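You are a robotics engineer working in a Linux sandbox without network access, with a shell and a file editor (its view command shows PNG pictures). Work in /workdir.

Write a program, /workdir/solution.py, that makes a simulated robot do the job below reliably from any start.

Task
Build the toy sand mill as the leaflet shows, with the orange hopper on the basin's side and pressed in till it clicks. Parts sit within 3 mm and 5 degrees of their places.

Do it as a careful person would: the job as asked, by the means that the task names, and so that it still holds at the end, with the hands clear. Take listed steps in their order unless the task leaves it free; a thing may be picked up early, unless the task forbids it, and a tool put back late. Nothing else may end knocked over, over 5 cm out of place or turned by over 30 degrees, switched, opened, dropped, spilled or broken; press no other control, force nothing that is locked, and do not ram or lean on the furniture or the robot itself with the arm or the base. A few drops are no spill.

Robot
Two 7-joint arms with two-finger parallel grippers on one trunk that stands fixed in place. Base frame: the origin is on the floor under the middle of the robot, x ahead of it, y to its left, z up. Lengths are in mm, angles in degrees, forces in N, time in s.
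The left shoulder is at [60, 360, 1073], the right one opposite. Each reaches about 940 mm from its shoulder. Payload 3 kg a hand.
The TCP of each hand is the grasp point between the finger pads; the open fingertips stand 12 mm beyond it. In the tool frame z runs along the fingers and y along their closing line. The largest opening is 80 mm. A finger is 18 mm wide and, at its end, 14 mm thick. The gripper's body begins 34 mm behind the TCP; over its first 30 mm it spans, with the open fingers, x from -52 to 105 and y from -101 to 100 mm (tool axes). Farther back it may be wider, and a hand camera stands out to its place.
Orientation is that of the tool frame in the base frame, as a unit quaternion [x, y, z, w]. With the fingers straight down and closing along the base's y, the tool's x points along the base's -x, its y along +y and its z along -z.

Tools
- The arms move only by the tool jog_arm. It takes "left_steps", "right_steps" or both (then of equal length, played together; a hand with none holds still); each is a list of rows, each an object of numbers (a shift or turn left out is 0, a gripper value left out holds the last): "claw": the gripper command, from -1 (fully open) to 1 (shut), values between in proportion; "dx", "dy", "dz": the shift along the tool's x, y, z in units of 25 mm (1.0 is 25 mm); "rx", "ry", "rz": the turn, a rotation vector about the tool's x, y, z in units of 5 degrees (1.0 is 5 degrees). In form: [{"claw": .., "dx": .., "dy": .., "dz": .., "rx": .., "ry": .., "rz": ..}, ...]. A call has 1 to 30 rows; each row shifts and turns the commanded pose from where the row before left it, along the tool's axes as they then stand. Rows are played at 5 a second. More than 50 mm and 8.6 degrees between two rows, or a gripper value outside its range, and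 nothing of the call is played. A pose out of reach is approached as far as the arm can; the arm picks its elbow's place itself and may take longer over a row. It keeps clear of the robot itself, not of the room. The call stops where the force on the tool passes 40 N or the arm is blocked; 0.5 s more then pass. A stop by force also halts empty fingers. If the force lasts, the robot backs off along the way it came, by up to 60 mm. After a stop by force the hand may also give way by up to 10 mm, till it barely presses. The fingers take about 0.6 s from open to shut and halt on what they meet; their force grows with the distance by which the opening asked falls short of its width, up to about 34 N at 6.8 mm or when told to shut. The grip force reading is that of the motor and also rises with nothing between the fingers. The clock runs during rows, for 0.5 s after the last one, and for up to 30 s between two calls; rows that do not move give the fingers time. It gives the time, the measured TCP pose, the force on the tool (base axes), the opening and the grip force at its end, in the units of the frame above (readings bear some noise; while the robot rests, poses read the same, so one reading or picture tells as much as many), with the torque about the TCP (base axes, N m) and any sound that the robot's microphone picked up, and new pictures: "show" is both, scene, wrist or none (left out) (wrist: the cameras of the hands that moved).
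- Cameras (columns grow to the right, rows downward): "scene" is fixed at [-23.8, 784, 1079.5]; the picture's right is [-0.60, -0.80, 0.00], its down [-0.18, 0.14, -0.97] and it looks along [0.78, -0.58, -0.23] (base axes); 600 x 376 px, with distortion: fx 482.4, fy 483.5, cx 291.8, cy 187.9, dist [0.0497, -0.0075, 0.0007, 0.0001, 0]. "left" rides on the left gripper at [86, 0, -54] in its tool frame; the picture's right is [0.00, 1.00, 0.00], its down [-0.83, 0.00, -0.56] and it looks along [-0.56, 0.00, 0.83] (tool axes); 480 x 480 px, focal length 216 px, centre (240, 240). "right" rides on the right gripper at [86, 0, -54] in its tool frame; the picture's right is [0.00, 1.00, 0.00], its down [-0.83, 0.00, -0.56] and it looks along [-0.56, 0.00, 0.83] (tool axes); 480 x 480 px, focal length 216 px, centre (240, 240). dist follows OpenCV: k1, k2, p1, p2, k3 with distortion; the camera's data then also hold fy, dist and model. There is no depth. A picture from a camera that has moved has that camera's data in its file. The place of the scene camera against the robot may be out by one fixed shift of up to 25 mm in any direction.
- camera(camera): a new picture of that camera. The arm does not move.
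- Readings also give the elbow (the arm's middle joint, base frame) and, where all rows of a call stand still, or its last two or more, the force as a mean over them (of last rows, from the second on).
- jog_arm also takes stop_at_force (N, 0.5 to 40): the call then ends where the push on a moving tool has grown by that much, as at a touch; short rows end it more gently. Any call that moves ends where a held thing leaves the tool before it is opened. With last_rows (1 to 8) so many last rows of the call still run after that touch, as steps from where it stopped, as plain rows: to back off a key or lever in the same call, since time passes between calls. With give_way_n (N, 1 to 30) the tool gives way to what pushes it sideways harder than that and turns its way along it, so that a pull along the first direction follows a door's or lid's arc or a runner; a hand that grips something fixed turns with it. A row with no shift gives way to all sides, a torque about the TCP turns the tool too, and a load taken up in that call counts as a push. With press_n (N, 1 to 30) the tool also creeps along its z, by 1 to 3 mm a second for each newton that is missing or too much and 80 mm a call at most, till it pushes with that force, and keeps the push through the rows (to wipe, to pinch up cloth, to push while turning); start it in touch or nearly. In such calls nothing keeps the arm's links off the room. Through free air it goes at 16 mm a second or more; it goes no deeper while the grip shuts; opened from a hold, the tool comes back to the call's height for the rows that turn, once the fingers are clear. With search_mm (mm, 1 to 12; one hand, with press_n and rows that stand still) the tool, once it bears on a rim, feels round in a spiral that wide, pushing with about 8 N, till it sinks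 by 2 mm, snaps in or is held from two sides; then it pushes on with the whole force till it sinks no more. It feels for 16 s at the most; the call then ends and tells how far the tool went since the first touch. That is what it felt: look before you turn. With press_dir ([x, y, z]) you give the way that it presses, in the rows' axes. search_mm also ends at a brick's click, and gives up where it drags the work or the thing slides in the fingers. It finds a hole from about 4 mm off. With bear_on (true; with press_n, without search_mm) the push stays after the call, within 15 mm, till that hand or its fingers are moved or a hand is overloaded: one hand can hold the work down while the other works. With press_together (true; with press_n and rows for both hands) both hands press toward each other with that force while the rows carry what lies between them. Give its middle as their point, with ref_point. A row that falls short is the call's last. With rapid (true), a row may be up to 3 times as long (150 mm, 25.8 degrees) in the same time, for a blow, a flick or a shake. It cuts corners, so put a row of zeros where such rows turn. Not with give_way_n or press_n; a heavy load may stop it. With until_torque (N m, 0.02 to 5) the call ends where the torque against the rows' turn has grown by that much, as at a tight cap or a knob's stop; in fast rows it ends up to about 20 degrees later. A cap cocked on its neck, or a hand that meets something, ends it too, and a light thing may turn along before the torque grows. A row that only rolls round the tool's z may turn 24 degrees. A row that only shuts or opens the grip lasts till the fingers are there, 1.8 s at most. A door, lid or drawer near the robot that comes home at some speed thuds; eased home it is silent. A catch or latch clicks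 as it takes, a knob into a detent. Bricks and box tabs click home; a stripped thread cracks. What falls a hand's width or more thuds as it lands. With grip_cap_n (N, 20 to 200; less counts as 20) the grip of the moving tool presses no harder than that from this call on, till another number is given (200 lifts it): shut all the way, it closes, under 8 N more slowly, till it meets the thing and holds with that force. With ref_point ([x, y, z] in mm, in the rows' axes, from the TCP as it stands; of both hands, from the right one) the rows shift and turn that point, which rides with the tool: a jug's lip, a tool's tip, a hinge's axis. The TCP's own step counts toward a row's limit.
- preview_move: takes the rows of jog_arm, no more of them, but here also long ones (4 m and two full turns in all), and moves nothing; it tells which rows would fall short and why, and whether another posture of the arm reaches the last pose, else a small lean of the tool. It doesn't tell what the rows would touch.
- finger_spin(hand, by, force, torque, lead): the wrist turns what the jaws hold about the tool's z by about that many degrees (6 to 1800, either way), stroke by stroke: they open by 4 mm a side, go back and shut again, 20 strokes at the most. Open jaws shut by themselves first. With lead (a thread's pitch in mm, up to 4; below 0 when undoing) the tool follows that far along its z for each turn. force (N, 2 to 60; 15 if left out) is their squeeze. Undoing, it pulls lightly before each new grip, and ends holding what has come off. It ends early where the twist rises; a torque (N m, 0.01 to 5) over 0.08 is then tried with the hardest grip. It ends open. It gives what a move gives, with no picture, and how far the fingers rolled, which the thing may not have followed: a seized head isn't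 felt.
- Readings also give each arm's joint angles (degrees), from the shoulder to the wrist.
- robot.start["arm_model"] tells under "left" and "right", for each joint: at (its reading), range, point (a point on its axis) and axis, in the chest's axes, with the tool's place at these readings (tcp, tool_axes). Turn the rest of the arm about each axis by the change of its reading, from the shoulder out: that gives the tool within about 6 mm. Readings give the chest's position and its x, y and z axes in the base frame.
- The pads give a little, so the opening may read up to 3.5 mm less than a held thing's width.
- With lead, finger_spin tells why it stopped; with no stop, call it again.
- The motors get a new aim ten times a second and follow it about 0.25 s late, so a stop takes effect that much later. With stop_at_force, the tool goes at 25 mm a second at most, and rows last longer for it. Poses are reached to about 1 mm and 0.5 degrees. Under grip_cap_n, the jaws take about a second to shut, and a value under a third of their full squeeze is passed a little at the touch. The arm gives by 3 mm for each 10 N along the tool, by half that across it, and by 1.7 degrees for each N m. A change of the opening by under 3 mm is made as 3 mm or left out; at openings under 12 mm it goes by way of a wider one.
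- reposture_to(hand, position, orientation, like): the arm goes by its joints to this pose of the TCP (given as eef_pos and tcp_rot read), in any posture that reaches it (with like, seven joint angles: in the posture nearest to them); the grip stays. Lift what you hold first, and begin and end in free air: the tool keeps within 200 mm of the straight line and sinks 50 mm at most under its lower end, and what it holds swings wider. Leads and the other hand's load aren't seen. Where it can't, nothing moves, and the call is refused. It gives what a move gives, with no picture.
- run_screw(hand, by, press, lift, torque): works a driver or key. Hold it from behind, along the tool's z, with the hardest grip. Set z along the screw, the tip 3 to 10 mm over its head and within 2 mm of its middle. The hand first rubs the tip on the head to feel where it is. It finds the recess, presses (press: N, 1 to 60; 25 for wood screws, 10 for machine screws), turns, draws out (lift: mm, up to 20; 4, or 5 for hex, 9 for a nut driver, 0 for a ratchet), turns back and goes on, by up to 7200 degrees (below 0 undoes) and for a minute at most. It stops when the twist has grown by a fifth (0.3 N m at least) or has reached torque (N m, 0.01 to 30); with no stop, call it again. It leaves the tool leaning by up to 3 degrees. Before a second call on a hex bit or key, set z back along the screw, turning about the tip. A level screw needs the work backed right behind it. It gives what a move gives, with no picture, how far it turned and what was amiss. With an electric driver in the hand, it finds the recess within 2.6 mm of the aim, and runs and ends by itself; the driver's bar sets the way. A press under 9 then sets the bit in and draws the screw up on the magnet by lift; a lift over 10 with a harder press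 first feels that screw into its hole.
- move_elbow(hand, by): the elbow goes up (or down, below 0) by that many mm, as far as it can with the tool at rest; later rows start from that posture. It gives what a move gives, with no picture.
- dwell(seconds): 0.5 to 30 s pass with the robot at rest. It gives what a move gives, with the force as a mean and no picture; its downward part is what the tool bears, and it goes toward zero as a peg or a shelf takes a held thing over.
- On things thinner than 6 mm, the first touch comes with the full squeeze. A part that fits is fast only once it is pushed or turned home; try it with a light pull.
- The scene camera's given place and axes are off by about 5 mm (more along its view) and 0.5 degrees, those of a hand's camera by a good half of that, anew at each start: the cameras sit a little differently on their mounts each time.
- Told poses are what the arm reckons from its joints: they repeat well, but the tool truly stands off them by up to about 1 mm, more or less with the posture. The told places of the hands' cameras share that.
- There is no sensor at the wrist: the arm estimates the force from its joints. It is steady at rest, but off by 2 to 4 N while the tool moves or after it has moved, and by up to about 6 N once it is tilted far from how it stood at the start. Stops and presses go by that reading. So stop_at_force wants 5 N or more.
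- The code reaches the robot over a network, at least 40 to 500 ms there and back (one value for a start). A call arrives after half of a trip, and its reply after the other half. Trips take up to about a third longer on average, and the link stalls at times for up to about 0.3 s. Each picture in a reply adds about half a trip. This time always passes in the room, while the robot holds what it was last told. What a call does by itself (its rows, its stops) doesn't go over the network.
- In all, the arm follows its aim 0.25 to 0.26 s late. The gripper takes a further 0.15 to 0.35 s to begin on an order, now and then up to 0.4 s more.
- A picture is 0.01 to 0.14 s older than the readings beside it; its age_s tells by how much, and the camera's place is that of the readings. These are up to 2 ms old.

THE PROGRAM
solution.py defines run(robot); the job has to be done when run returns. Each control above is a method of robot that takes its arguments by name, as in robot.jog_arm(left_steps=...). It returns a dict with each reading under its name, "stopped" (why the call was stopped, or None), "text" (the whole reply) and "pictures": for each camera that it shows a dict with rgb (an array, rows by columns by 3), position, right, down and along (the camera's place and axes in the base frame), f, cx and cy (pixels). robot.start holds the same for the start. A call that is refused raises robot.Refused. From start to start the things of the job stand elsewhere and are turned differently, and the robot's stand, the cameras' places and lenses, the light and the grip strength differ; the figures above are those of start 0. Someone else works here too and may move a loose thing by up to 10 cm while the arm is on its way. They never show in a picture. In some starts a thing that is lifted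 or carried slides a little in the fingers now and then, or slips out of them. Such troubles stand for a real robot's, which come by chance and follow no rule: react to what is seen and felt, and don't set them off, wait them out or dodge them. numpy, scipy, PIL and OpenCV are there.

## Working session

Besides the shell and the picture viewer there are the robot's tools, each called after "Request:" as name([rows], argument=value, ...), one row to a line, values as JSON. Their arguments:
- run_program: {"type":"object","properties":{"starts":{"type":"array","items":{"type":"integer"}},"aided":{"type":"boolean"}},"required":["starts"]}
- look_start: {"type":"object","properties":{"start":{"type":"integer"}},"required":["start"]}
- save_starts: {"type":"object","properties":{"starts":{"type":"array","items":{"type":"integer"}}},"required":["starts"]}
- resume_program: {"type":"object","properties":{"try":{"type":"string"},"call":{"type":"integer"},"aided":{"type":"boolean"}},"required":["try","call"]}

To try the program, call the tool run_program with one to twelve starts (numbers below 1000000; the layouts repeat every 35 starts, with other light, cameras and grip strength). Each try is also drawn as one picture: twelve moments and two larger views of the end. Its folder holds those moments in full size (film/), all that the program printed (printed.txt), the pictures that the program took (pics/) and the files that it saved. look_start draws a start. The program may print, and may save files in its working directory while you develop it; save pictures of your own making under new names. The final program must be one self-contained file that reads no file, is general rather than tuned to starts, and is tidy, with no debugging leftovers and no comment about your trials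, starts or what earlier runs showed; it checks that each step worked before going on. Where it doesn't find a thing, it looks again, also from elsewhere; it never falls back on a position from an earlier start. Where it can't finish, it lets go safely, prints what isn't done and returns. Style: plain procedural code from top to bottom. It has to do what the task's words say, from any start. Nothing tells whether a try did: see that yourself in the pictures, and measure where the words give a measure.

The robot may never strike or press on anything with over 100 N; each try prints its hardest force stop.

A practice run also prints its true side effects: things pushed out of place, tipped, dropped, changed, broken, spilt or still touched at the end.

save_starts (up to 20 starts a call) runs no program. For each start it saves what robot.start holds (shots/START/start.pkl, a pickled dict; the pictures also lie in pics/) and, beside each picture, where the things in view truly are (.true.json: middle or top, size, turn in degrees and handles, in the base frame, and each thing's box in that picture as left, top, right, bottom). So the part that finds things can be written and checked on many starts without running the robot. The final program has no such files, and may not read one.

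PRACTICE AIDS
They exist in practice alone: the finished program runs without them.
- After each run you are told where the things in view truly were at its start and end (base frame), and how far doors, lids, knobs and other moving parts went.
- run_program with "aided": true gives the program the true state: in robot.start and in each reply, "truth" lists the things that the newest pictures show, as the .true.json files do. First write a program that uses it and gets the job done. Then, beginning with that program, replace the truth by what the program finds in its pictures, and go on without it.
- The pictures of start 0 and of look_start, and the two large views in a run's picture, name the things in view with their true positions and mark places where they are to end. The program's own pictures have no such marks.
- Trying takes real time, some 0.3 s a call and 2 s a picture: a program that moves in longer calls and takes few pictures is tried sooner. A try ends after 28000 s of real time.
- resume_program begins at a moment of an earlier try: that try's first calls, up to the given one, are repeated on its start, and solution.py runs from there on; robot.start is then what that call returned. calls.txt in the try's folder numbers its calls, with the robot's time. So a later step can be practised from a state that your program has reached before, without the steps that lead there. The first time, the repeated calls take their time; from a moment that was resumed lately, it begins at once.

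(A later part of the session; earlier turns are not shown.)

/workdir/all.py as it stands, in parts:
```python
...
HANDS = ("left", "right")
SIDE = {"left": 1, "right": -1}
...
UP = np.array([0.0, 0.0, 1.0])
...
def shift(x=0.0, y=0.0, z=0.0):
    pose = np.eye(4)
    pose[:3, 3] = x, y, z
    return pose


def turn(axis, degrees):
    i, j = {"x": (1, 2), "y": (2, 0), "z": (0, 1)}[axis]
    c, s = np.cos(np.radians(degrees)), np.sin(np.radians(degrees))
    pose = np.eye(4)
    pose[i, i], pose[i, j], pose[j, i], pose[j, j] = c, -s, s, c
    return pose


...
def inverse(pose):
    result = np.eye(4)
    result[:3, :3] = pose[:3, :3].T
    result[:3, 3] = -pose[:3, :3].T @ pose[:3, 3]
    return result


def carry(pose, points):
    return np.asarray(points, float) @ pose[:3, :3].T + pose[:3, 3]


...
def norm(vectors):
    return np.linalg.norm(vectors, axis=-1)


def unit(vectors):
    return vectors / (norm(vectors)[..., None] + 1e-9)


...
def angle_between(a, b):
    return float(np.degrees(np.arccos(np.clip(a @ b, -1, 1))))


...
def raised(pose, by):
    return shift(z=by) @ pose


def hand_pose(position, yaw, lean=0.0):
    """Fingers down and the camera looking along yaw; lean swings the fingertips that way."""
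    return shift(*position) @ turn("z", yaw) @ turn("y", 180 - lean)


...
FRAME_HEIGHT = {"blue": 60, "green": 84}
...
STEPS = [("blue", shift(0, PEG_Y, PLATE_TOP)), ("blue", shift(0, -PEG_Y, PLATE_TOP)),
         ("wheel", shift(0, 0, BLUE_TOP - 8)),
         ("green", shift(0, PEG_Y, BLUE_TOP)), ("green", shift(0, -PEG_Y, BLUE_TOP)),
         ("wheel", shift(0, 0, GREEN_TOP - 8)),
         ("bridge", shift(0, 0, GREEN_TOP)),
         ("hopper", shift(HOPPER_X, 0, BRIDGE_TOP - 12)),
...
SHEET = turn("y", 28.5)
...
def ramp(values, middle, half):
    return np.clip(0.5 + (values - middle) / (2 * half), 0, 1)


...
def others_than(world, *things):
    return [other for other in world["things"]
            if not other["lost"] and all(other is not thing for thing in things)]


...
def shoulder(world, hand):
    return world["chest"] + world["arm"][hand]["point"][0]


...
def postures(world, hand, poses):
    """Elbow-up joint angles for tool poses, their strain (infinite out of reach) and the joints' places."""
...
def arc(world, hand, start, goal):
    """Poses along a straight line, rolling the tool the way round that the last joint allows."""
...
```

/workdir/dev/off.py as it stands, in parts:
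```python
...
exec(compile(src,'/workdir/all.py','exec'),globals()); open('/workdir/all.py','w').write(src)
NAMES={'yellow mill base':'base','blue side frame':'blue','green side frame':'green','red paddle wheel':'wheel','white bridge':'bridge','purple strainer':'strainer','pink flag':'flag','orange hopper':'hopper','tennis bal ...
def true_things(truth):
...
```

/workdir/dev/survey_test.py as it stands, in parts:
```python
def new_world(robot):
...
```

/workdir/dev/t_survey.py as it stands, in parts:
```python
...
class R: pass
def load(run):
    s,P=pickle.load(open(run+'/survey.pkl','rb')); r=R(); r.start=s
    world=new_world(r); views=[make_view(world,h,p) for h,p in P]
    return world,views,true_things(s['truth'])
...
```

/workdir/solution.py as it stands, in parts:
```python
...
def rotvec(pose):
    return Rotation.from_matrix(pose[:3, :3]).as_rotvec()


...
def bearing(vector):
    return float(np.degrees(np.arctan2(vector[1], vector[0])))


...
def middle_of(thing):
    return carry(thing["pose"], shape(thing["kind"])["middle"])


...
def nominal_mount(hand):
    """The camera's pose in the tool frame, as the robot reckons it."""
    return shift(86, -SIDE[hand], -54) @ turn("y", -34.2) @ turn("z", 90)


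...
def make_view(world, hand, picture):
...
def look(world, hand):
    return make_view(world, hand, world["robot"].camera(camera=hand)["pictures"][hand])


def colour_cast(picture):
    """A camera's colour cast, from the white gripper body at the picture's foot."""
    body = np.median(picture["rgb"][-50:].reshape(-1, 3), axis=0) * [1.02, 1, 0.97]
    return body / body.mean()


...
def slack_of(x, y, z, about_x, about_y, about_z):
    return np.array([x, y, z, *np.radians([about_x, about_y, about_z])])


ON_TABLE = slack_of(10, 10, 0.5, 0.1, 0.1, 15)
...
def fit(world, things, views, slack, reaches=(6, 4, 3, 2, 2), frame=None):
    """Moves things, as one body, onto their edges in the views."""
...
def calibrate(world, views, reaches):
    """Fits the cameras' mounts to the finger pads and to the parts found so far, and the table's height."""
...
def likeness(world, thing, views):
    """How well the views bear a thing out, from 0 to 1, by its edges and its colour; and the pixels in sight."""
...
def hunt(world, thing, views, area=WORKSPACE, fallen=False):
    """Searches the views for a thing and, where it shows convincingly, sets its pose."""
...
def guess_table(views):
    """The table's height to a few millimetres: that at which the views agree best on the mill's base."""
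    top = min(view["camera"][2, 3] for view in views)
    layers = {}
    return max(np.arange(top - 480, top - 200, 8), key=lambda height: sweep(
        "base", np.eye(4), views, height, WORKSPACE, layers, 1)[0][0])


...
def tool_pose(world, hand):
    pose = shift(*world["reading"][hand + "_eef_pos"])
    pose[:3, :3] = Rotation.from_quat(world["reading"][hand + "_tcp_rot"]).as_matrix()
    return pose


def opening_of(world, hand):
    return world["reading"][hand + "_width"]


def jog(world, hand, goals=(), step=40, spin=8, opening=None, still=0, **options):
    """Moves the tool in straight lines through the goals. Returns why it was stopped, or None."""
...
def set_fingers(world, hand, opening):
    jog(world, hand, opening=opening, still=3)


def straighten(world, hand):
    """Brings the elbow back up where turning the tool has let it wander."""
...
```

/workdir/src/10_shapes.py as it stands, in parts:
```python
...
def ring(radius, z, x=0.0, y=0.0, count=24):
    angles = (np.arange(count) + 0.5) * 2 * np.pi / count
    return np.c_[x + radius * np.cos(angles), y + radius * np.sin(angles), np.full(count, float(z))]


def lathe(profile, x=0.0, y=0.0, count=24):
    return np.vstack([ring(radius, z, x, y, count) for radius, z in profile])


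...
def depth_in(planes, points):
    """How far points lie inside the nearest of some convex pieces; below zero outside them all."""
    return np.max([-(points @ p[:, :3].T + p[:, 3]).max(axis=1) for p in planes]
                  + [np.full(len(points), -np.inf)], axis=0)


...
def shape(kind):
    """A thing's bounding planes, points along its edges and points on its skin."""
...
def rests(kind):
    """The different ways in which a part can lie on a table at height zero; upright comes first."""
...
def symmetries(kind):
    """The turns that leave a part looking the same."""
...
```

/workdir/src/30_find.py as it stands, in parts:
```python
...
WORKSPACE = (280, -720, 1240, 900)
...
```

View /workdir/runs/008_start1/film.png

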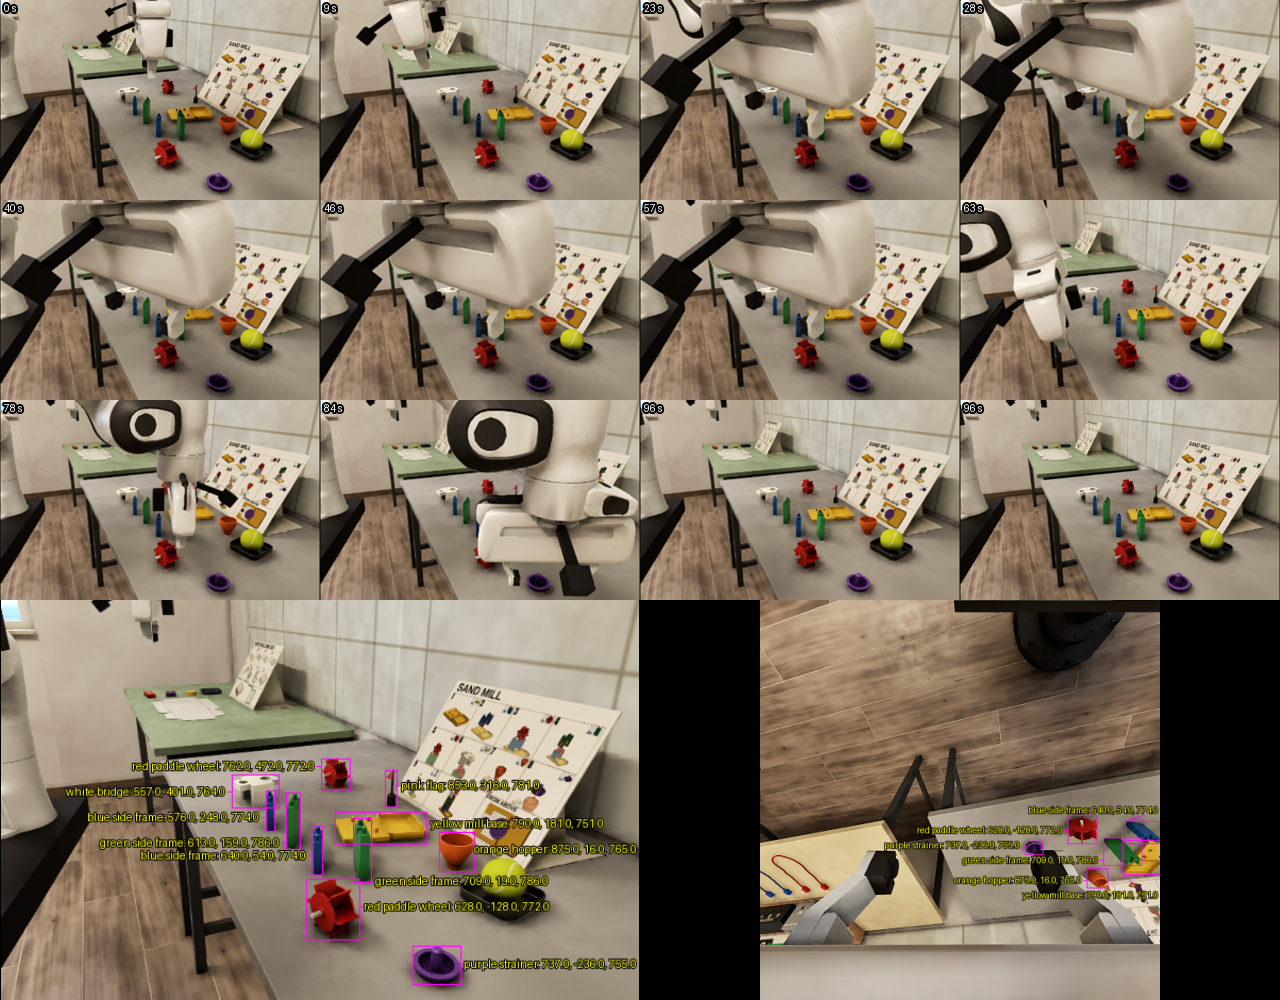

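```bash
cd /workdir && cat > src/50_plan.py <<'EOF'
# ---------------------------------------------------------------- keeping clear

GRID = 2
MARGINS = (2, 6, 10, 16, 26)
TIGHTNESS = np.array([np.inf, 3.0, 1.0, 0.4, 0.15, 0.0])
REGRIP = 2.5


def box_skin(x0, x1, y0, y1, z0, z1, spacing):
    low, high = np.array([x0, y0, z0]), np.array([x1, y1, z1])
    lines = [np.linspace(a, b, 2 + int((b - a) / spacing)) for a, b in zip(low, high)]
    points = np.stack(np.meshgrid(*lines), axis=-1).reshape(-1, 3)
    return points[((points == low) | (points == high)).any(axis=1)]


@functools.cache
def hand_points(opening):
    """Points on the fingers, the palm, the camera, the box opposite it and the wrist, in the tool frame."""
    finger = np.vstack([box_skin(-9.5, 9.5, 0, 14.5, -6, 12, 5), box_skin(-11, 11, 6, 27, -34, -6, 7)])
    finger[:, 1] += opening / 2
    return np.vstack([finger, finger * [1, -1, 1], box_skin(-33, 33, -103, 103, -100, -34, 9),
                      box_skin(33, 107, -22, 22, -90, -34, 9), box_skin(-52, -33, -50, 50, -90, -34, 9),
                      box_skin(-55, 55, -55, 55, -260, -100, 20)]).astype(np.float32)


@functools.cache
def bulk(kind):
    """Points that mark the room a thing takes: the ball with its dish, the leaflet with the wall behind."""
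    points = [shape(kind)["skin"], shape(kind)["edge"], shape(kind)["corners"]]
    if kind == "ball":
        points += [ring(radius, 20, count=120) for radius in range(30, 72, 4)]
    if kind == "leaflet":
        points += [carry(SHEET, box_skin(-8, 0, -222, 222, 0, 308, 4)), box_skin(175, 240, -900, 900, 899, 900, 5)]
    return np.vstack(points)


def cells_of(points, maps):
    cells = ((points[..., :2] - np.float32(WORKSPACE[:2])) / GRID + 0.5).astype(int)
    return cells[..., 0].clip(0, maps.shape[0] - 1), cells[..., 1].clip(0, maps.shape[1] - 1)


def relief(world, things):
    """Height maps of the table with these things on it, one for each margin by which they are grown."""
    heights = np.zeros(np.subtract(WORKSPACE[2:], WORKSPACE[:2]) // GRID, np.float32)
    for thing in things:
        points = carry(thing["pose"], bulk(thing["kind"]))
        np.maximum.at(heights, cells_of(points, heights), np.float32(points[:, 2] - world["table"]))
    maps = []
    for margin, growth in zip(MARGINS, np.diff([0, *MARGINS]) // GRID):
        disc = np.hypot(*np.ogrid[-growth:growth + 1, -growth:growth + 1]) < growth + 0.5
        heights = cv2.dilate(heights, disc.astype(np.uint8))
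        maps.append(np.where(heights > 0, heights + 0.7 * margin, 1) + np.float32(world["table"]))
    return np.stack(maps, axis=-1)


def lift_needed(maps, points, poses):
    """For each pose of some points and each margin, how much higher they would have to be to be clear."""
    poses = np.array(poses, np.float32)
    placed = points @ poses[:, :3, :3].transpose(0, 2, 1) + poses[:, None, :3, 3]
    return (maps[cells_of(placed, maps)] - placed[..., 2:]).max(axis=1)


def forearm_lift(maps, joint_places):
    """For each posture, how much higher its forearm would have to be to be clear."""
    wrist, to_elbow = joint_places[:, 4], joint_places[:, 3] - joint_places[:, 4]
    aside = unit(np.cross(to_elbow, UP))
    spine = np.stack([wrist + share * to_elbow + side * 65 * (1 - share) * aside
                      for share in np.arange(0, 1, 0.1) for side in (-1, 0, 1)], axis=1)
    points = spine[:, :, None] + lathe([(0, -54), (30, -44), (48, -15)], count=6)
    return (maps[(*cells_of(points, maps), -1)] - points[..., 2]).max(axis=(1, 2))


def pose_costs(world, maps, hand, poses, opening):
    """How awkward tool poses are for a hand that comes down on them; infinite where it cannot."""
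    poses, costs = np.array(poses), np.full(len(poses), np.inf)
    wrists = poses[:, :3, 3] - 207 * poses[:, :3, 2]
    near = np.flatnonzero((poses[:, 2, 2] < -0.6) & (norm(wrists - shoulder(world, hand)) < 820))
    if len(near):
        costs[near] = TIGHTNESS[(lift_needed(maps, hand_points(opening), poses[near]) <= 0).sum(axis=1)]
    clear = np.flatnonzero(np.isfinite(costs))
    if len(clear):
        _, strain, places = postures(world, hand, np.vstack([poses[clear], raised(poses[clear], 70)]))
        costs[clear] += strain.reshape(2, -1).max(axis=0) + 3 * (1 + poses[clear, 2, 2])
        lift = forearm_lift(maps, places[:len(clear)])
        costs[clear] += np.where(lift > 0, np.inf, ramp(lift, -10, 10))
    return costs


def route(world, maps, hand, goal, points):
    """Tool poses across the table, high enough to be clear, from above the tool to above the goal."""
    start, base = world["aim"][hand], shoulder(world, hand)
    straight = [start] + arc(world, hand, start, goal)
    bow = np.sin(np.linspace(0, np.pi, len(straight))).clip(0) ** 0.5
    for level, pull in itertools.product((4, 2, 1, 0), (0, 40, 90, 160, 240)):
        if pull > 15 * len(straight):
            continue
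        path = np.array([shift(*(share * pull * unit((base - pose[:3, 3])[:2]))) @ pose
                         for share, pose in zip(bow, straight)])
        lift = lift_needed(maps, points, path)[:, level] + 2 + 2 * level
        for _ in range(3):
            heights = np.pad(path[:, 2, 3] + lift.clip(0), 1)
            heights = np.max([heights[:-2], heights[1:-1], heights[2:]], axis=0)
            path[:, 2, 3] = np.minimum(np.maximum.accumulate(heights), np.maximum.accumulate(heights[::-1])[::-1])
            _, strain, places = postures(world, hand, path)
            lift = 1.5 * forearm_lift(maps, places) + 5
            if not np.isfinite(strain[1:]).all():
                break
            if lift.max() <= 5:
                return list(path)
    return None


# ---------------------------------------------------------------- choosing grips

def pinches(kind):
    """Where the pads can go on a part: place, the hand's yaws, width, opening, and a cost."""
    if kind in FRAME_HEIGHT:
        top = FRAME_HEIGHT[kind]
        return [((0, 0, top - 14), [0], 16, 30, 0.3), ((0, 0, top - 10), [90], 52, 66, 0)]
    return {"wheel": [((0, 0, 33), [90], 40, 56, 0), ((0, 0, 26), [0], 36, 48, 0.5)],
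            "bridge": [((0, 0, 44), [0, 180], 74, 80, 0),
                       ((0, 31, 44), [90, 270], 52, 66, 2), ((0, -31, 44), [90, 270], 52, 66, 2)],
            "hopper": [((0, 0, 48), [0], 58, 74, 0)],
            "strainer": [((0, 0, 28), [0], 14, 28, 0)],
            "flag": [((0, 0, 66), [0, 180], 5, 20, 0)]}[kind]


@functools.cache
def grips(kind):
    """The ways to hold a part: the tool's pose in the part's frame, width, opening and cost."""
    found = []
    for place, yaws, width, opening, cost in pinches(kind):
        for yaw, lean in itertools.product(yaws, range(-45, 46, 15)):
            pose = hand_pose(place, yaw, lean)
            if depth_in(shape(kind)["pieces"], carry(pose, hand_points(width + 4))).max() < -0.4:
                found.append({"pose": pose, "width": width, "opening": opening, "cost": cost})
    return found


def grip_costs(world, maps, kind, poses):
    """For each pose of a part, each hand, each grip and each of the part's symmetries: the cost to hold it so."""
    tools = (np.array(poses)[:, None, None] @ np.array(symmetries(kind))
             @ np.array([grip["pose"] for grip in grips(kind)])[:, None])
    openings = np.array([grip["opening"] for grip in grips(kind)])
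    costs = np.zeros((len(poses), len(HANDS), *tools.shape[1:3]))
    for (h, hand), opening in itertools.product(enumerate(HANDS), set(openings)):
        some = tools[:, openings == opening]
        costs[:, h, openings == opening] = pose_costs(
            world, maps, hand, some.reshape(-1, 4, 4), opening).reshape(some.shape[:3])
    return costs + np.array([grip["cost"] / 2 for grip in grips(kind)])[:, None]


def free_spots(world, maps, kind):
    """Roomy places on the table to stand a part, those in reach of both arms first."""
    room = GRID * cv2.distanceTransform((maps[..., 0] < world["table"] + 2).astype(np.uint8), cv2.DIST_L2, 5)
    spots = np.stack(np.mgrid[WORKSPACE[0]:WORKSPACE[2]:15, WORKSPACE[1]:WORKSPACE[3]:15], axis=-1).reshape(-1, 2)
    room = room[cells_of(spots, maps)] - norm(shape(kind)["corners"][:, :2]).max()
    far = np.array([norm(spots - shoulder(world, hand)[:2]) for hand in HANDS])
    merit = room.clip(None, 70) - 0.25 * (far.max(axis=0) - 720).clip(0, 160) - (far.min(axis=0) - 720).clip(0)
    usable = (room > 14) & (spots @ world["tabletop"][:, :2].T + world["tabletop"][:, 2] < 0).all(axis=1)
    chosen = []
    for spot in spots[usable][np.argsort(-merit[usable])]:
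        if len(chosen) < 12 and all(norm(spot - other) > 65 for other in chosen):
            chosen.append(spot)
    return chosen


def plan(world, thing, goal, coming=()):
    """The first move on the best way to bring a part to its goal, directly or by setting it down to regrip.

    Where other things are coming first, the part is only moved to where they will not hem it in.
    """
    kind, others = thing["kind"], others_than(world, thing)
    now = relief(world, others)
    then = relief(world, [*others, *coming]) if coming else now
    picks = grip_costs(world, now, kind, [thing["pose"]])[0]
    places = grip_costs(world, then, kind, [goal]).min(axis=3)
    targets, costs = [goal], places + (np.inf if coming else 0)
    if (picks.min(axis=2) + costs).min() > REGRIP + places.min():
        yaws = [0] if kind in ("hopper", "strainer") else range(0, 180, 45)
        targets += [shift(*spot, world["table"]) @ turn("z", yaw) @ rests(kind)[0]
                    for spot in free_spots(world, then, kind) for yaw in yaws]
    if len(targets) > 1:
        there, onward = grip_costs(world, then, kind, targets[1:]).min(axis=3), places[0]
        for _ in range(2):
            stops = there + REGRIP + (there + onward).min(axis=(1, 2), keepdims=True)
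            onward = np.minimum(onward, stops.min(axis=0))
        costs = np.vstack([costs, stops])
    total = costs[..., None] + picks
    target, h, g, twin = np.unravel_index(total.argmin(), total.shape)
    return {"cost": total.min(), "thing": thing, "hand": HANDS[h], "grip": grips(kind)[g],
            "from": thing["pose"] @ symmetries(kind)[twin], "to": targets[target], "final": target == 0}


EOF
cat > dev/t_plan.py <<'EOF'
import sys; sys.path.insert(0,'/workdir/dev')
from t_survey import *
def sim(world,name):
    base=[t for t in world['things'] if t['kind']=='base'][0]
    loose=[t for t in world['things'] if t['kind'] not in('base','ball','leaflet')]
    world['tabletop']=ConvexHull([t['pose'][:2,3] for t in world['things']]).equations
    out=name+' '; t0=time.time()
    park={h:hand_pose([350,SIDE[h]*480,1100],0) for h in HANDS}; world['aim']=dict(park)
    for kind,place in STEPS:
        goal=base['pose']@place
        for it in range(4):
            m=min((plan(world,t,goal) for t in loose if t['kind']==kind),key=lambda m:m['cost'])
            th=m['thing']; h=m['hand']; g=m['grip']
            out+=f"{kind[:3]}:{h[0]}{g['width']}/{angle_between(g['pose'][:3,2],-UP):.0f}/{m['cost']:.1f}"
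            if np.isfinite(m['cost']):
                r=route(world,relief(world,world['things']),h,raised(m['from']@g['pose'],50),hand_points(g['opening']))
                if r is None: out+='!R1'
                world['aim'][h]=raised(m['from']@g['pose'],20)
                maps=relief(world,others_than(world,th))
                tools=[m['to']@tw@g['pose'] for tw in symmetries(kind)]
                tool=tools[np.argmin(pose_costs(world,maps,h,tools,g['opening']))]
                r=route(world,maps,h,raised(tool,30),np.vstack([hand_points(g['opening']),carry(inverse(g['pose']),shape(kind)['cloud'])]))
                if r is None: out+='!R2'
                world['aim']=dict(park); world['aim'][h]=raised(tool,50)
            else: m['to']=goal; m['final']=True
            th['pose']=m['to']
            out+=' ' if m['final'] else '>'
            if m['final']: break
        loose=[t for t in loose if t is not th]
    print(out,round(time.time()-t0))
if __name__=='__main__':
  for run in sys.argv[1:]:
    s,P=pickle.load(open(run+'/survey.pkl','rb')); r=R(); r.start=s
    world=new_world(r); world['things'],world['mount'],world['table']=pickle.load(open(run+'/found.pkl','rb'))
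    sim(world,run[9:])
EOF
export OMP_NUM_THREADS=1 OPENBLAS_NUM_THREADS=1; ls -d runs/008_* | HIGH=1 xargs -P2 -n1 python3 dev/t_survey.py | grep -v table | cut -c1-20 | tr '\n' ' '; python3 -c "
exec(open('dev/off.py').read())
for k in ('blue','wheel','bridge','hopper','strainer','flag'): print(k,[(g['width'],round(angle_between(g['pose'][:3,2],-UP))) for g in grips(k)])
print(len(hand_points(20)))"; ls -d runs/008_* | xargs -P2 -n1 python3 dev/t_plan.py
```

```text
 lea 0.91 gre 0.88/2  lea 1.00 gre 0.90/0  lea 0.91 gre 0.91/0  lea 1.05 gre 0.93/1  lea 1.08 gre 0.91/1  lea 1.12 gre 0.91/1  lea 1.03 gre 0.90/1  lea 1.12 gre 0.87/0  lea 0.94/2.4/0 gre   lea 0.86 gre 0.85/0  lea 0.87 gre 0.85/2  lea 1.04 gre 0.89/0 blue [(16, 45), (16, 30), (16, 15), (16, 0), (16, 15), (16, 30), (16, 45), (52, 45), (52, 30), (52, 15), (52, 0), (52, 15), (52, 30), (52, 45)]
wheel [(40, 45), (40, 30), (40, 15), (40, 0), (40, 15), (40, 30), (40, 45), (36, 45), (36, 30), (36, 15), (36, 0), (36, 15), (36, 30), (36, 45)]
bridge [(74, 30), (74, 15), (74, 0), (74, 15), (74, 30), (74, 30), (74, 15), (74, 0), (74, 15), (74, 30)]
hopper [(58, 45), (58, 30), (58, 15), (58, 0), (58, 15), (58, 30), (58, 45)]
strainer [(14, 15), (14, 0), (14, 15)]
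flag [(5, 45), (5, 30), (5, 15), (5, 0), (5, 15), (5, 30), (5, 45), (5, 45), (5, 30), (5, 15), (5, 0), (5, 15), (5, 30), (5, 45)]
2120
start0 blu:l16/15/1.2 blu:l52/15/3.4 whe:l40/0/0.2 gre:l52/0/0.0 gre:l52/0/0.2 whe:r40/0/2.7>whe:l40/0/0.2 bri:l74/0/0.2 hop:l58/0/0.0 str:l14/0/1.6 fla:l5/15/0.8  3
start1 blu:l16/15/0.7 blu:l52/0/3.2 whe:l40/0/0.4 gre:l52/0/0.0 gre:l52/0/0.2 whe:l40/0/0.4 bri:l74/0/0.2 hop:l58/45/inf str:r14/0/3.5>str:l14/0/1.0 fla:l5/45/inf  3
start11 blu:l16/0/0.5 blu:l52/15/0.8 whe:l40/0/0.4 gre:l52/0/0.0 gre:l52/15/0.4 whe:l40/0/0.2 bri:l74/0/0.3 hop:l58/0/0.0 str:l14/15/3.2 fla:l5/0/0.2  2
start10 blu:l16/0/0.3 blu:l52/15/3.1>blu:l52/0/0.2 whe:l40/0/0.4 gre:r52/0/0.0 gre:r52/0/0.2 whe:l40/0/0.4 bri:l74/0/0.2 hop:r58/15/0.2 str:r14/0/1.1 fla:l5/45/inf  2
start3 blu:l52/0/0.3 blu:l52/45/3.2 whe:l40/0/0.2 gre:l52/0/0.0 gre:l52/0/0.6 whe:r40/15/1.0 bri:l74/0/0.3 hop:l58/45/inf str:l14/15/inf fla:l5/0/0.2  2
start2 blu:l52/0/0.2 blu:l52/15/3.2 whe:l40/0/0.2 gre:l52/0/0.0 gre:r52/0/2.7>gre:l52/0/0.2 whe:l40/0/0.5 bri:l74/0/0.4 hop:l58/0/0.0 str:l14/15/3.2 fla:l5/30/3.5>fla:l5/0/0.2  4
start4 blu:l52/0/0.0 blu:l52/0/0.7 whe:l40/0/0.4 gre:r52/0/0.0 gre:l52/15/0.4 whe:l40/0/0.2 bri:l74/0/0.2 hop:r58/0/0.0 str:r14/0/1.0 fla:l5/15/0.6  2
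start5 blu:l52/0/0.2 blu:l16/30/3.9>blu:l52/0/0.2 whe:l40/0/0.4 gre:l52/0/0.0 gre:l52/0/0.2 whe:l40/0/0.4 bri:l74/0/0.2 hop:l58/45/inf str:l14/15/3.2 fla:l5/0/0.2  3
start6 blu:l52/0/0.2 blu:l52/15/0.5 whe:r40/0/0.4 gre:l52/0/0.0 gre:l52/0/0.2 whe:r40/0/0.5 bri:l74/0/3.2 hop:r58/0/0.0 str:l14/15/inf fla:l5/0/0.2  2
start7 blu:l52/0/0.2 blu:l52/0/0.2 whe:r40/0/0.4 gre:l52/0/0.0 gre:r52/0/0.2 whe:l40/0/0.4 bri:l74/0/0.2 hop:r58/45/2.2 str:l14/0/1.0 fla:r5/0/0.4  2
start8 blu:r16/15/0.7 blu:l52/15/1.2 whe:l40/0/0.2 gre:r52/15/0.2 gre:r52/0/0.2 whe:r40/15/0.6 bri:l74/0/0.2 hop:r58/15/0.2 str:l14/15/inf fla:l5/0/0.4  2
start9 blu:l52/0/0.0 blu:l52/0/0.2 whe:l40/0/0.2 gre:l16/15/0.7 gre:r52/0/2.7>gre:l52/0/0.2 whe:l40/0/0.2 bri:l74/30/inf hop:l58/0/0.0 str:r14/15/3.7>str:l14/0/1.0 fla:l5/0/1.4  3
```

```bash
cd /workdir && cat > src/60_task.py <<'EOF'
# ---------------------------------------------------------------- moving about and keeping watch

# Places to look from: ahead of the robot, toward the hand's own side, yaw and lean.
LOOKOUTS = [[(520, 480, -35, 8), (520, 170, 0, 10)],
            [(600, 120, -75, 0), (600, 430, 60, 0)],
            [(580, 260, -160, 0), (560, 340, 0, 25)]]


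def give_up(reason):
    raise RuntimeError(reason)


def swing(world, hand, goal):
    """Moves a hand above everything on the table."""
    jog(world, hand, arc(world, hand, world["aim"][hand], goal))
    straighten(world, hand)


def carried_points(world, hand):
    points = hand_points(round(opening_of(world, hand)))
    if world["held"]:
        points = np.vstack([points, carry(world["held"]["in_hand"], shape(world["held"]["kind"])["cloud"])])
    return points


def travel(world, hand, goal, opening=None):
    """Goes up, across and down to the goal, clear of all things. Returns whether it got there."""
    if world["busy"] != hand:
        park(world, world["busy"])
        world["busy"] = hand
    maps = relief(world, others_than(world, world["held"]))
    path = route(world, maps, hand, goal, carried_points(world, hand))
    if path is None or jog(world, hand, path[:1], step=25):
        return False
    if jog(world, hand, path[1:], opening=opening):
        return False
    straighten(world, hand)
    return not jog(world, hand, [goal], step=25, still=1)


def park(world, hand):
    return travel(world, hand, hand_pose(world["chest"] + [350, SIDE[hand] * 480, 30], 0))


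def survey(world):
    """Finds the table, the cameras' true mounts and every thing."""
    views = [make_view(world, hand, world["robot"].start["pictures"][hand]) for hand in HANDS]
    calibrate(world, views, (14, 10, 7, 5, 3, 3))
    for hand in HANDS:
        swing(world, hand, hand_pose(world["chest"] + [350, SIDE[hand] * 480, 30], 0))
    for number, lookouts in enumerate(LOOKOUTS):
        for hand in HANDS:
            for x, y, yaw, lean in lookouts:
                swing(world, hand, hand_pose([x, SIDE[hand] * y, world["table"] + 220 if number else 1060], SIDE[hand] * yaw, lean))
                views.append(look(world, hand))
            swing(world, hand, hand_pose(world["chest"] + [350, SIDE[hand] * 480, 30], 0))
        if number == 0:
            world["table"] = guess_table(views) + 3
        for batch in (world["things"][:5], world["things"]):
            for thing in batch:
                if thing["lost"]:
                    hunt(world, thing, views)
            calibrate(world, views, (8, 6, 4, 3, 3, 2, 2))
        if number and not any(thing["lost"] for thing in world["things"]):
            break
    world["tabletop"] = ConvexHull([thing["pose"][:2, 3] for thing in others_than(world)]).equations


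# ---------------------------------------------------------------- picking and placing

IN_FINGERS = slack_of(4, 0.5, 4, 1, 8, 1)
ENTRY = {"blue": 11, "green": 11, "wheel": 12, "bridge": 11, "hopper": 12, "strainer": 11, "flag": 11}


def pick_up(world, move):
    thing, hand, grip = move["thing"], move["hand"], move["grip"]
    thing["pose"] = move["from"]
    tool = thing["pose"] @ grip["pose"]
    hover = lift_needed(relief(world, [thing]), hand_points(0), [tool])[0, 2] + 8
    if not travel(world, hand, raised(tool, hover), grip["opening"]):
        return False
    fit(world, [thing], [look(world, hand)], ON_TABLE, (10, 7, 5, 3, 2, 2))
    tool = thing["pose"] @ grip["pose"]
    jog(world, hand, [raised(tool, hover), tool], step=10, stop_at_force=12)
    view = look(world, hand)
    fit(world, [thing], [view], ON_TABLE, (7, 5, 3, 2, 2))
    set_fingers(world, hand, 0)
    jog(world, hand, [raised(world["aim"][hand], 25)], step=8)
    world["held"], thing["in_hand"] = thing, inverse(view["tool"]) @ thing["pose"]
    measure_held(world, look(world, hand))
    return True


def measure_held(world, view):
    thing = world["held"]
    thing["pose"] = view["tool"] @ thing["in_hand"]
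    fit(world, [thing], [view], IN_FINGERS, (10, 7, 5, 4, 3, 3), view["tool"])
    thing["in_hand"] = inverse(view["tool"]) @ thing["pose"]


def put_down(world, move, place):
    thing, hand, grip = move["thing"], move["hand"], move["grip"]
    kind, mill = thing["kind"], world["mill"]
    twins = [move["to"] @ twin for twin in symmetries(kind)]
    costs = pose_costs(world, relief(world, others_than(world, thing)), hand,
                       [twin @ grip["pose"] for twin in twins], grip["opening"])
    goal = twins[np.argmin(costs)]
    place = inverse(mill[0]["pose"]) @ goal
    travel(world, hand, raised(goal, 55 if kind == "wheel" else 30) @ inverse(thing["in_hand"]))
    for _ in range(2):
        view = look(world, hand)
        measure_held(world, view)
        if move["final"]:
            fit(world, mill, [view], slack_of(3, 3, 1, 0.1, 0.1, 2), (6, 4, 3, 2, 2), goal)
            goal = mill[0]["pose"] @ place
        jog(world, hand, [raised(goal, ENTRY[kind] + 4) @ inverse(thing["in_hand"])], step=10, still=1)
    look(world, hand)
    tool = goal @ inverse(thing["in_hand"])
    down = (-tool[2, :3]).tolist()
    jog(world, hand, [raised(tool, -2)], step=2, stop_at_force=7)
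    if move["final"]:
        if tool_pose(world, hand)[2, 3] > tool[2, 3] + 7:
            jog(world, hand, still=3, press_n=15, search_mm=3, press_dir=down)
        jog(world, hand, still=10, press_n=28 if kind == "hopper" else 12, press_dir=down)
    look(world, hand)
    set_fingers(world, hand, grip["opening"])
    world["held"], thing["pose"] = None, goal
    jog(world, hand, [raised(world["aim"][hand], 50)], step=10)
    fit(world, [thing], [look(world, hand)], slack_of(3, 3, 3, 2, 20 if kind == "wheel" else 2, 3))
    if move["final"]:
        mill.append(thing)


def run(robot):
    world = {"robot": robot, "reading": robot.start, "arm": robot.start["arm_model"], "table": 0,
             "chest": np.array(robot.start["chest position"], float), "held": None, "busy": "left",
             "mount": {hand: nominal_mount(hand) for hand in HANDS},
             "cast": {hand: colour_cast(robot.start["pictures"][hand]) for hand in HANDS}}
    world["aim"] = {hand: tool_pose(world, hand) for hand in HANDS}
    kinds = ["leaflet", "green", "green", "blue", "blue", "wheel", "wheel", "ball", "base", "hopper", "strainer", "bridge", "flag"]
    world["things"] = [{"kind": kind, "pose": np.eye(4), "lost": True} for kind in kinds]
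    world["mill"] = [world["things"][8]]
    survey(world)
    for kind, place in STEPS:
        for _ in range(3):
            loose = [thing for thing in others_than(world, *world["mill"]) if thing["kind"] == kind]
            move = min((plan(world, thing, world["mill"][0]["pose"] @ place) for thing in loose), key=lambda m: m["cost"])
            if np.isfinite(move["cost"]) and pick_up(world, move):
                put_down(world, move, place)
                if move["final"]:
                    break
    park(world, world["busy"])
EOF
cat > dev/wrap.py <<'EOF'

# ================= development wrapper (not part of the final program)
import pickle, copy, time, traceback, sys, inspect
_LOG=open('log.txt','w'); _D={'pics':[], 'world':None,'n':0,'truth':None}
def _log(*a): print(*a,file=_LOG,flush=True)
def _r(v,n=1): return np.round(np.array(v,float),n).tolist()
_NAMES={'yellow mill base':'base','blue side frame':'blue','green side frame':'green','red paddle wheel':'wheel','white bridge':'bridge','purple strainer':'strainer','pink flag':'flag','orange hopper':'hopper','tennis ball':'ball','sand mill leaflet':'leaflet'}
def _true(th):
    c=[t for t in (_D['truth'] or []) if _NAMES.get(t['name'])==th['kind']]
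    if not c: return ''
    t=min(c,key=lambda t:norm(np.array(t['centre'])-middle_of(th)))
    return f"| true {t['centre']} yaw {t['yaw']} tilt {t['tilt']} z {t['foot_top_z']}"
def _p(pose): return f"{_r(pose[:3,3])} yaw {bearing(pose[:3,0]):.1f} tilt {angle_between(pose[:3,2],UP):.1f}"
def _th(th): return f"{th['kind']} mid {_r(middle_of(th))} yaw {bearing(th['pose'][:3,0]):.1f} tilt {angle_between(th['pose'][:3,2],UP):.1f}"
def _snap(w): return {'things':copy.deepcopy(w['things']),'mount':dict(w['mount']),'table':w['table'],'held':[i for i,t in enumerate(w['things']) if t is w['held']],'mill':[i for m in w['mill'] for i,t in enumerate(w['things']) if t is m]}
class _Robot:
    def __init__(s,r): s.r=r; s.start=r.start; s.Refused=r.Refused
    def __getattr__(s,name):
        def call(**k):
            w=_D['world']
            if w is not None and _D['pics'] and 'after' not in _D['pics'][-1]: _D['pics'][-1]['after']=_snap(w)
            who='<'.join(f.function for f in inspect.stack(0)[2:4])
            try: r=getattr(s.r,name)(**k)
            except s.Refused as e:
                _D['n']+=1; _log('REFUSED',name,e); raise
            _D['n']+=1
            if r.get('truth'): _D['truth']=r['truth']
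            if name=='camera':
                h=k['camera']; p=dict(r['pictures'][h]); p['rgb']=cv2.imencode('.png',p['rgb'])[1]
                _D['pics'].append({'hand':h,'pic':p,'width':w['reading'].get(h+'_width'),'truth':r.get('truth'),'before':_snap(w),'who':who,'call':_D['n']})
                _log(f"{_D['n']} PIC {len(_D['pics'])-1} {h} {who}")
            else:
                h=k.get('hand') or ('left' if 'left_steps' in k else 'right')
                o={a:b for a,b in k.items() if a in('stop_at_force','press_n','search_mm','give_way_n','by')}
                extra={a:b for a,b in r.items() if not a.startswith(('left_','right_','chest')) and a not in('text','truth','pictures','time_s','stopped')}
                _log(f"{_D['n']} {name[:5]} {h[0]} {who} {o or ''} t{r['time_s']} p{r[h+'_eef_pos']} F{r.get(h+'_mean force',r[h+'_ft_force'])} w{r[h+'_width']} g{r[h+'_finger_force']} q{_r(r[h+'_joint angles'],0)}",r['stopped'] or '',extra or '')
            return r
        return call
def _hook(name,after):
    f=globals()[name]
    def g(*a,**k):
        _D['world']=a[0]; _D['depth']=_D.get('depth',0)+1
        pre=copy.deepcopy(a[1][0]) if name=='fit' else None
        try: res=f(*a,**k)
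        finally: _D['depth']-=1
        if _D['depth']==0: after(res,pre,*a,**k)
        return res
    globals()[name]=g
def _a_fit(res,pre,w,things,views,*a,**k):
    th=things[0]; d=inverse(pre['pose'])@th['pose']
    _log('     fit',len(things),_th(th),'moved',_r(middle_of(th)-middle_of(pre)),_r(np.degrees(rotvec(d))),'like',_r(likeness(w,th,views),2),_true(th))
_hook('fit',_a_fit)
_hook('hunt',lambda res,pre,w,th,*a,**k:_log('     hunt',_th(th),round(res,2),_true(th)))
_hook('calibrate',lambda res,pre,w,*a,**k:_log('     calibrate table',round(w['table'],1),[_r((inverse(nominal_mount(h))@w['mount'][h])[:3,3]) for h in HANDS]))
_hook('plan',lambda m,pre,w,*a,**k:_log('PLAN',_th(m['thing']),m['hand'],'width',m['grip']['width'],'lean',round(angle_between(m['grip']['pose'][:3,2],-UP)),'cost',round(m['cost'],1),'to',_p(m['to']),m['final']))
_run=run
def run(robot):
    t=time.process_time()
    try: _run(_Robot(robot))
    except Exception: _log(traceback.format_exc()); print(traceback.format_exc()[-600:])
    finally:
        s={k:v for k,v in robot.start.items()}
        pickle.dump((s,_D['pics']),open('pics.pkl','wb')); _log('cpu',time.process_time()-t)
EOF
cat src/*.py dev/wrap.py > solution.py; python3 -c "import ast;ast.parse(open('solution.py').read())"
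```

```text
(no output)
```

Request:
run_program(starts=[4,7], aided=true)

```text
start 4: the program ran to its end; ended at 460 s after 295 calls; force stops 0; side effects: none; picture: runs/009_start4/film.png
truly, at the start (base frame, mm): yellow mill base middle [552.0, 130.0, 753.0], turned 76.0 degrees; blue side frame middle [461.0, 365.0, 776.0], turned -110.0 degrees; blue side frame middle [670.0, 264.0, 776.0], turned 15.0 degrees; red paddle wheel middle [634.0, 524.0, 774.0], turned 135.0 degrees; green side frame middle [563.0, -227.0, 788.0], turned -67.0 degrees; green side frame middle [814.0, 16.0, 788.0], turned -92.0 degrees; red paddle wheel middle [683.0, -29.0, 774.0], turned -41.0 degrees; white bridge middle [743.0, 103.0, 766.0], turned 23.0 degrees; purple strainer middle [514.0, -93.0, 757.0], turned 135.0 degrees; pink flag middle [526.0, 306.0, 783.0], turned -81.0 degrees; orange hopper middle [739.0, -132.0, 767.0], turned 80.0 degrees; tennis ball middle [835.0, -292.0, 777.0], turned 94.0 degrees; black trinket dish middle [835.0, -292.0, 750.0], turned -86.0 degrees
truly, at the end (base frame, mm): yellow mill base middle [552.0, 130.0, 753.0], turned 76.0 degrees; blue side frame middle [573.0, 92.0, 790.0], turned 76.0 degrees; blue side frame middle [516.0, 106.0, 790.0], turned -104.0 degrees; red paddle wheel middle [545.0, 99.0, 806.0], turned -104.0 degrees; green side frame middle [517.0, 107.0, 862.0], turned 77.0 degrees; green side frame middle [573.0, 93.0, 862.0], turned 77.0 degrees; red paddle wheel middle [545.0, 99.0, 890.0], turned -104.0 degrees; white bridge middle [544.0, 97.0, 924.0], turned 77.0 degrees; purple strainer middle [549.0, 121.0, 998.0], turned -154.0 degrees; pink flag middle [540.0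, 74.0, 982.0], turned 76.0 degrees; orange hopper middle [550.0, 121.0, 964.0], turned 154.0 degrees

start 7: the program ran to its end; ended at 459 s after 289 calls; force stops 0; side effects: none; picture: runs/009_start7/film.png
truly, at the start (base frame, mm): yellow mill base middle [613.0, -103.0, 750.0], turned -160.0 degrees; blue side frame middle [573.0, 250.0, 773.0], turned 3.0 degrees; blue side frame middle [645.0, 211.0, 773.0], turned 175.0 degrees; red paddle wheel middle [449.0, 208.0, 771.0], turned 29.0 degrees; green side frame middle [506.0, -251.0, 785.0], turned 148.0 degrees; green side frame middle [572.0, -390.0, 785.0], turned 46.0 degrees; red paddle wheel middle [456.0, -1.0, 771.0], turned -169.0 degrees; white bridge middle [538.0, 365.0, 764.0], turned -67.0 degrees; purple strainer middle [447.0, -118.0, 755.0], turned 172.0 degrees; pink flag middle [605.0, 110.0, 781.0], turned -161.0 degrees; orange hopper middle [788.0, -143.0, 765.0], turned -121.0 degrees; tennis ball middle [808.0, -387.0, 775.0], turned 65.0 degrees; black trinket dish middle [808.0, -387.0, 748.0], turned -115.0 degrees; sand mill leaflet middle [957.0, 85.0, 870.0], turned -86.0 degrees
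truly, at the end (base frame, mm): yellow mill base middle [614.0, -103.0, 750.0], turned -160.0 degrees; blue side frame middle [653.0, -120.0, 787.0], turned 20.0 degrees; blue side frame middle [633.0, -66.0, 787.0], turned -160.0 degrees; red paddle wheel middle [643.0, -92.0, 887.0], turned 20.0 degrees; green side frame middle [653.0, -120.0, 859.0], turned -160.0 degrees; green side frame middle [633.0, -65.0, 859.0], turned -160.0 degrees; red paddle wheel middle [643.0, -94.0, 803.0], turned -160.0 degrees; white bridge middle [646.0, -91.0, 922.0], turned -160.0 degrees; purple strainer middle [623.0, -100.0, 996.0], turned 18.0 degrees; pink flag middle [668.0, -83.0, 980.0], turned -157.0 degrees; orange hopper middle [623.0, -100.0, 962.0], turned -62.0 degrees
```

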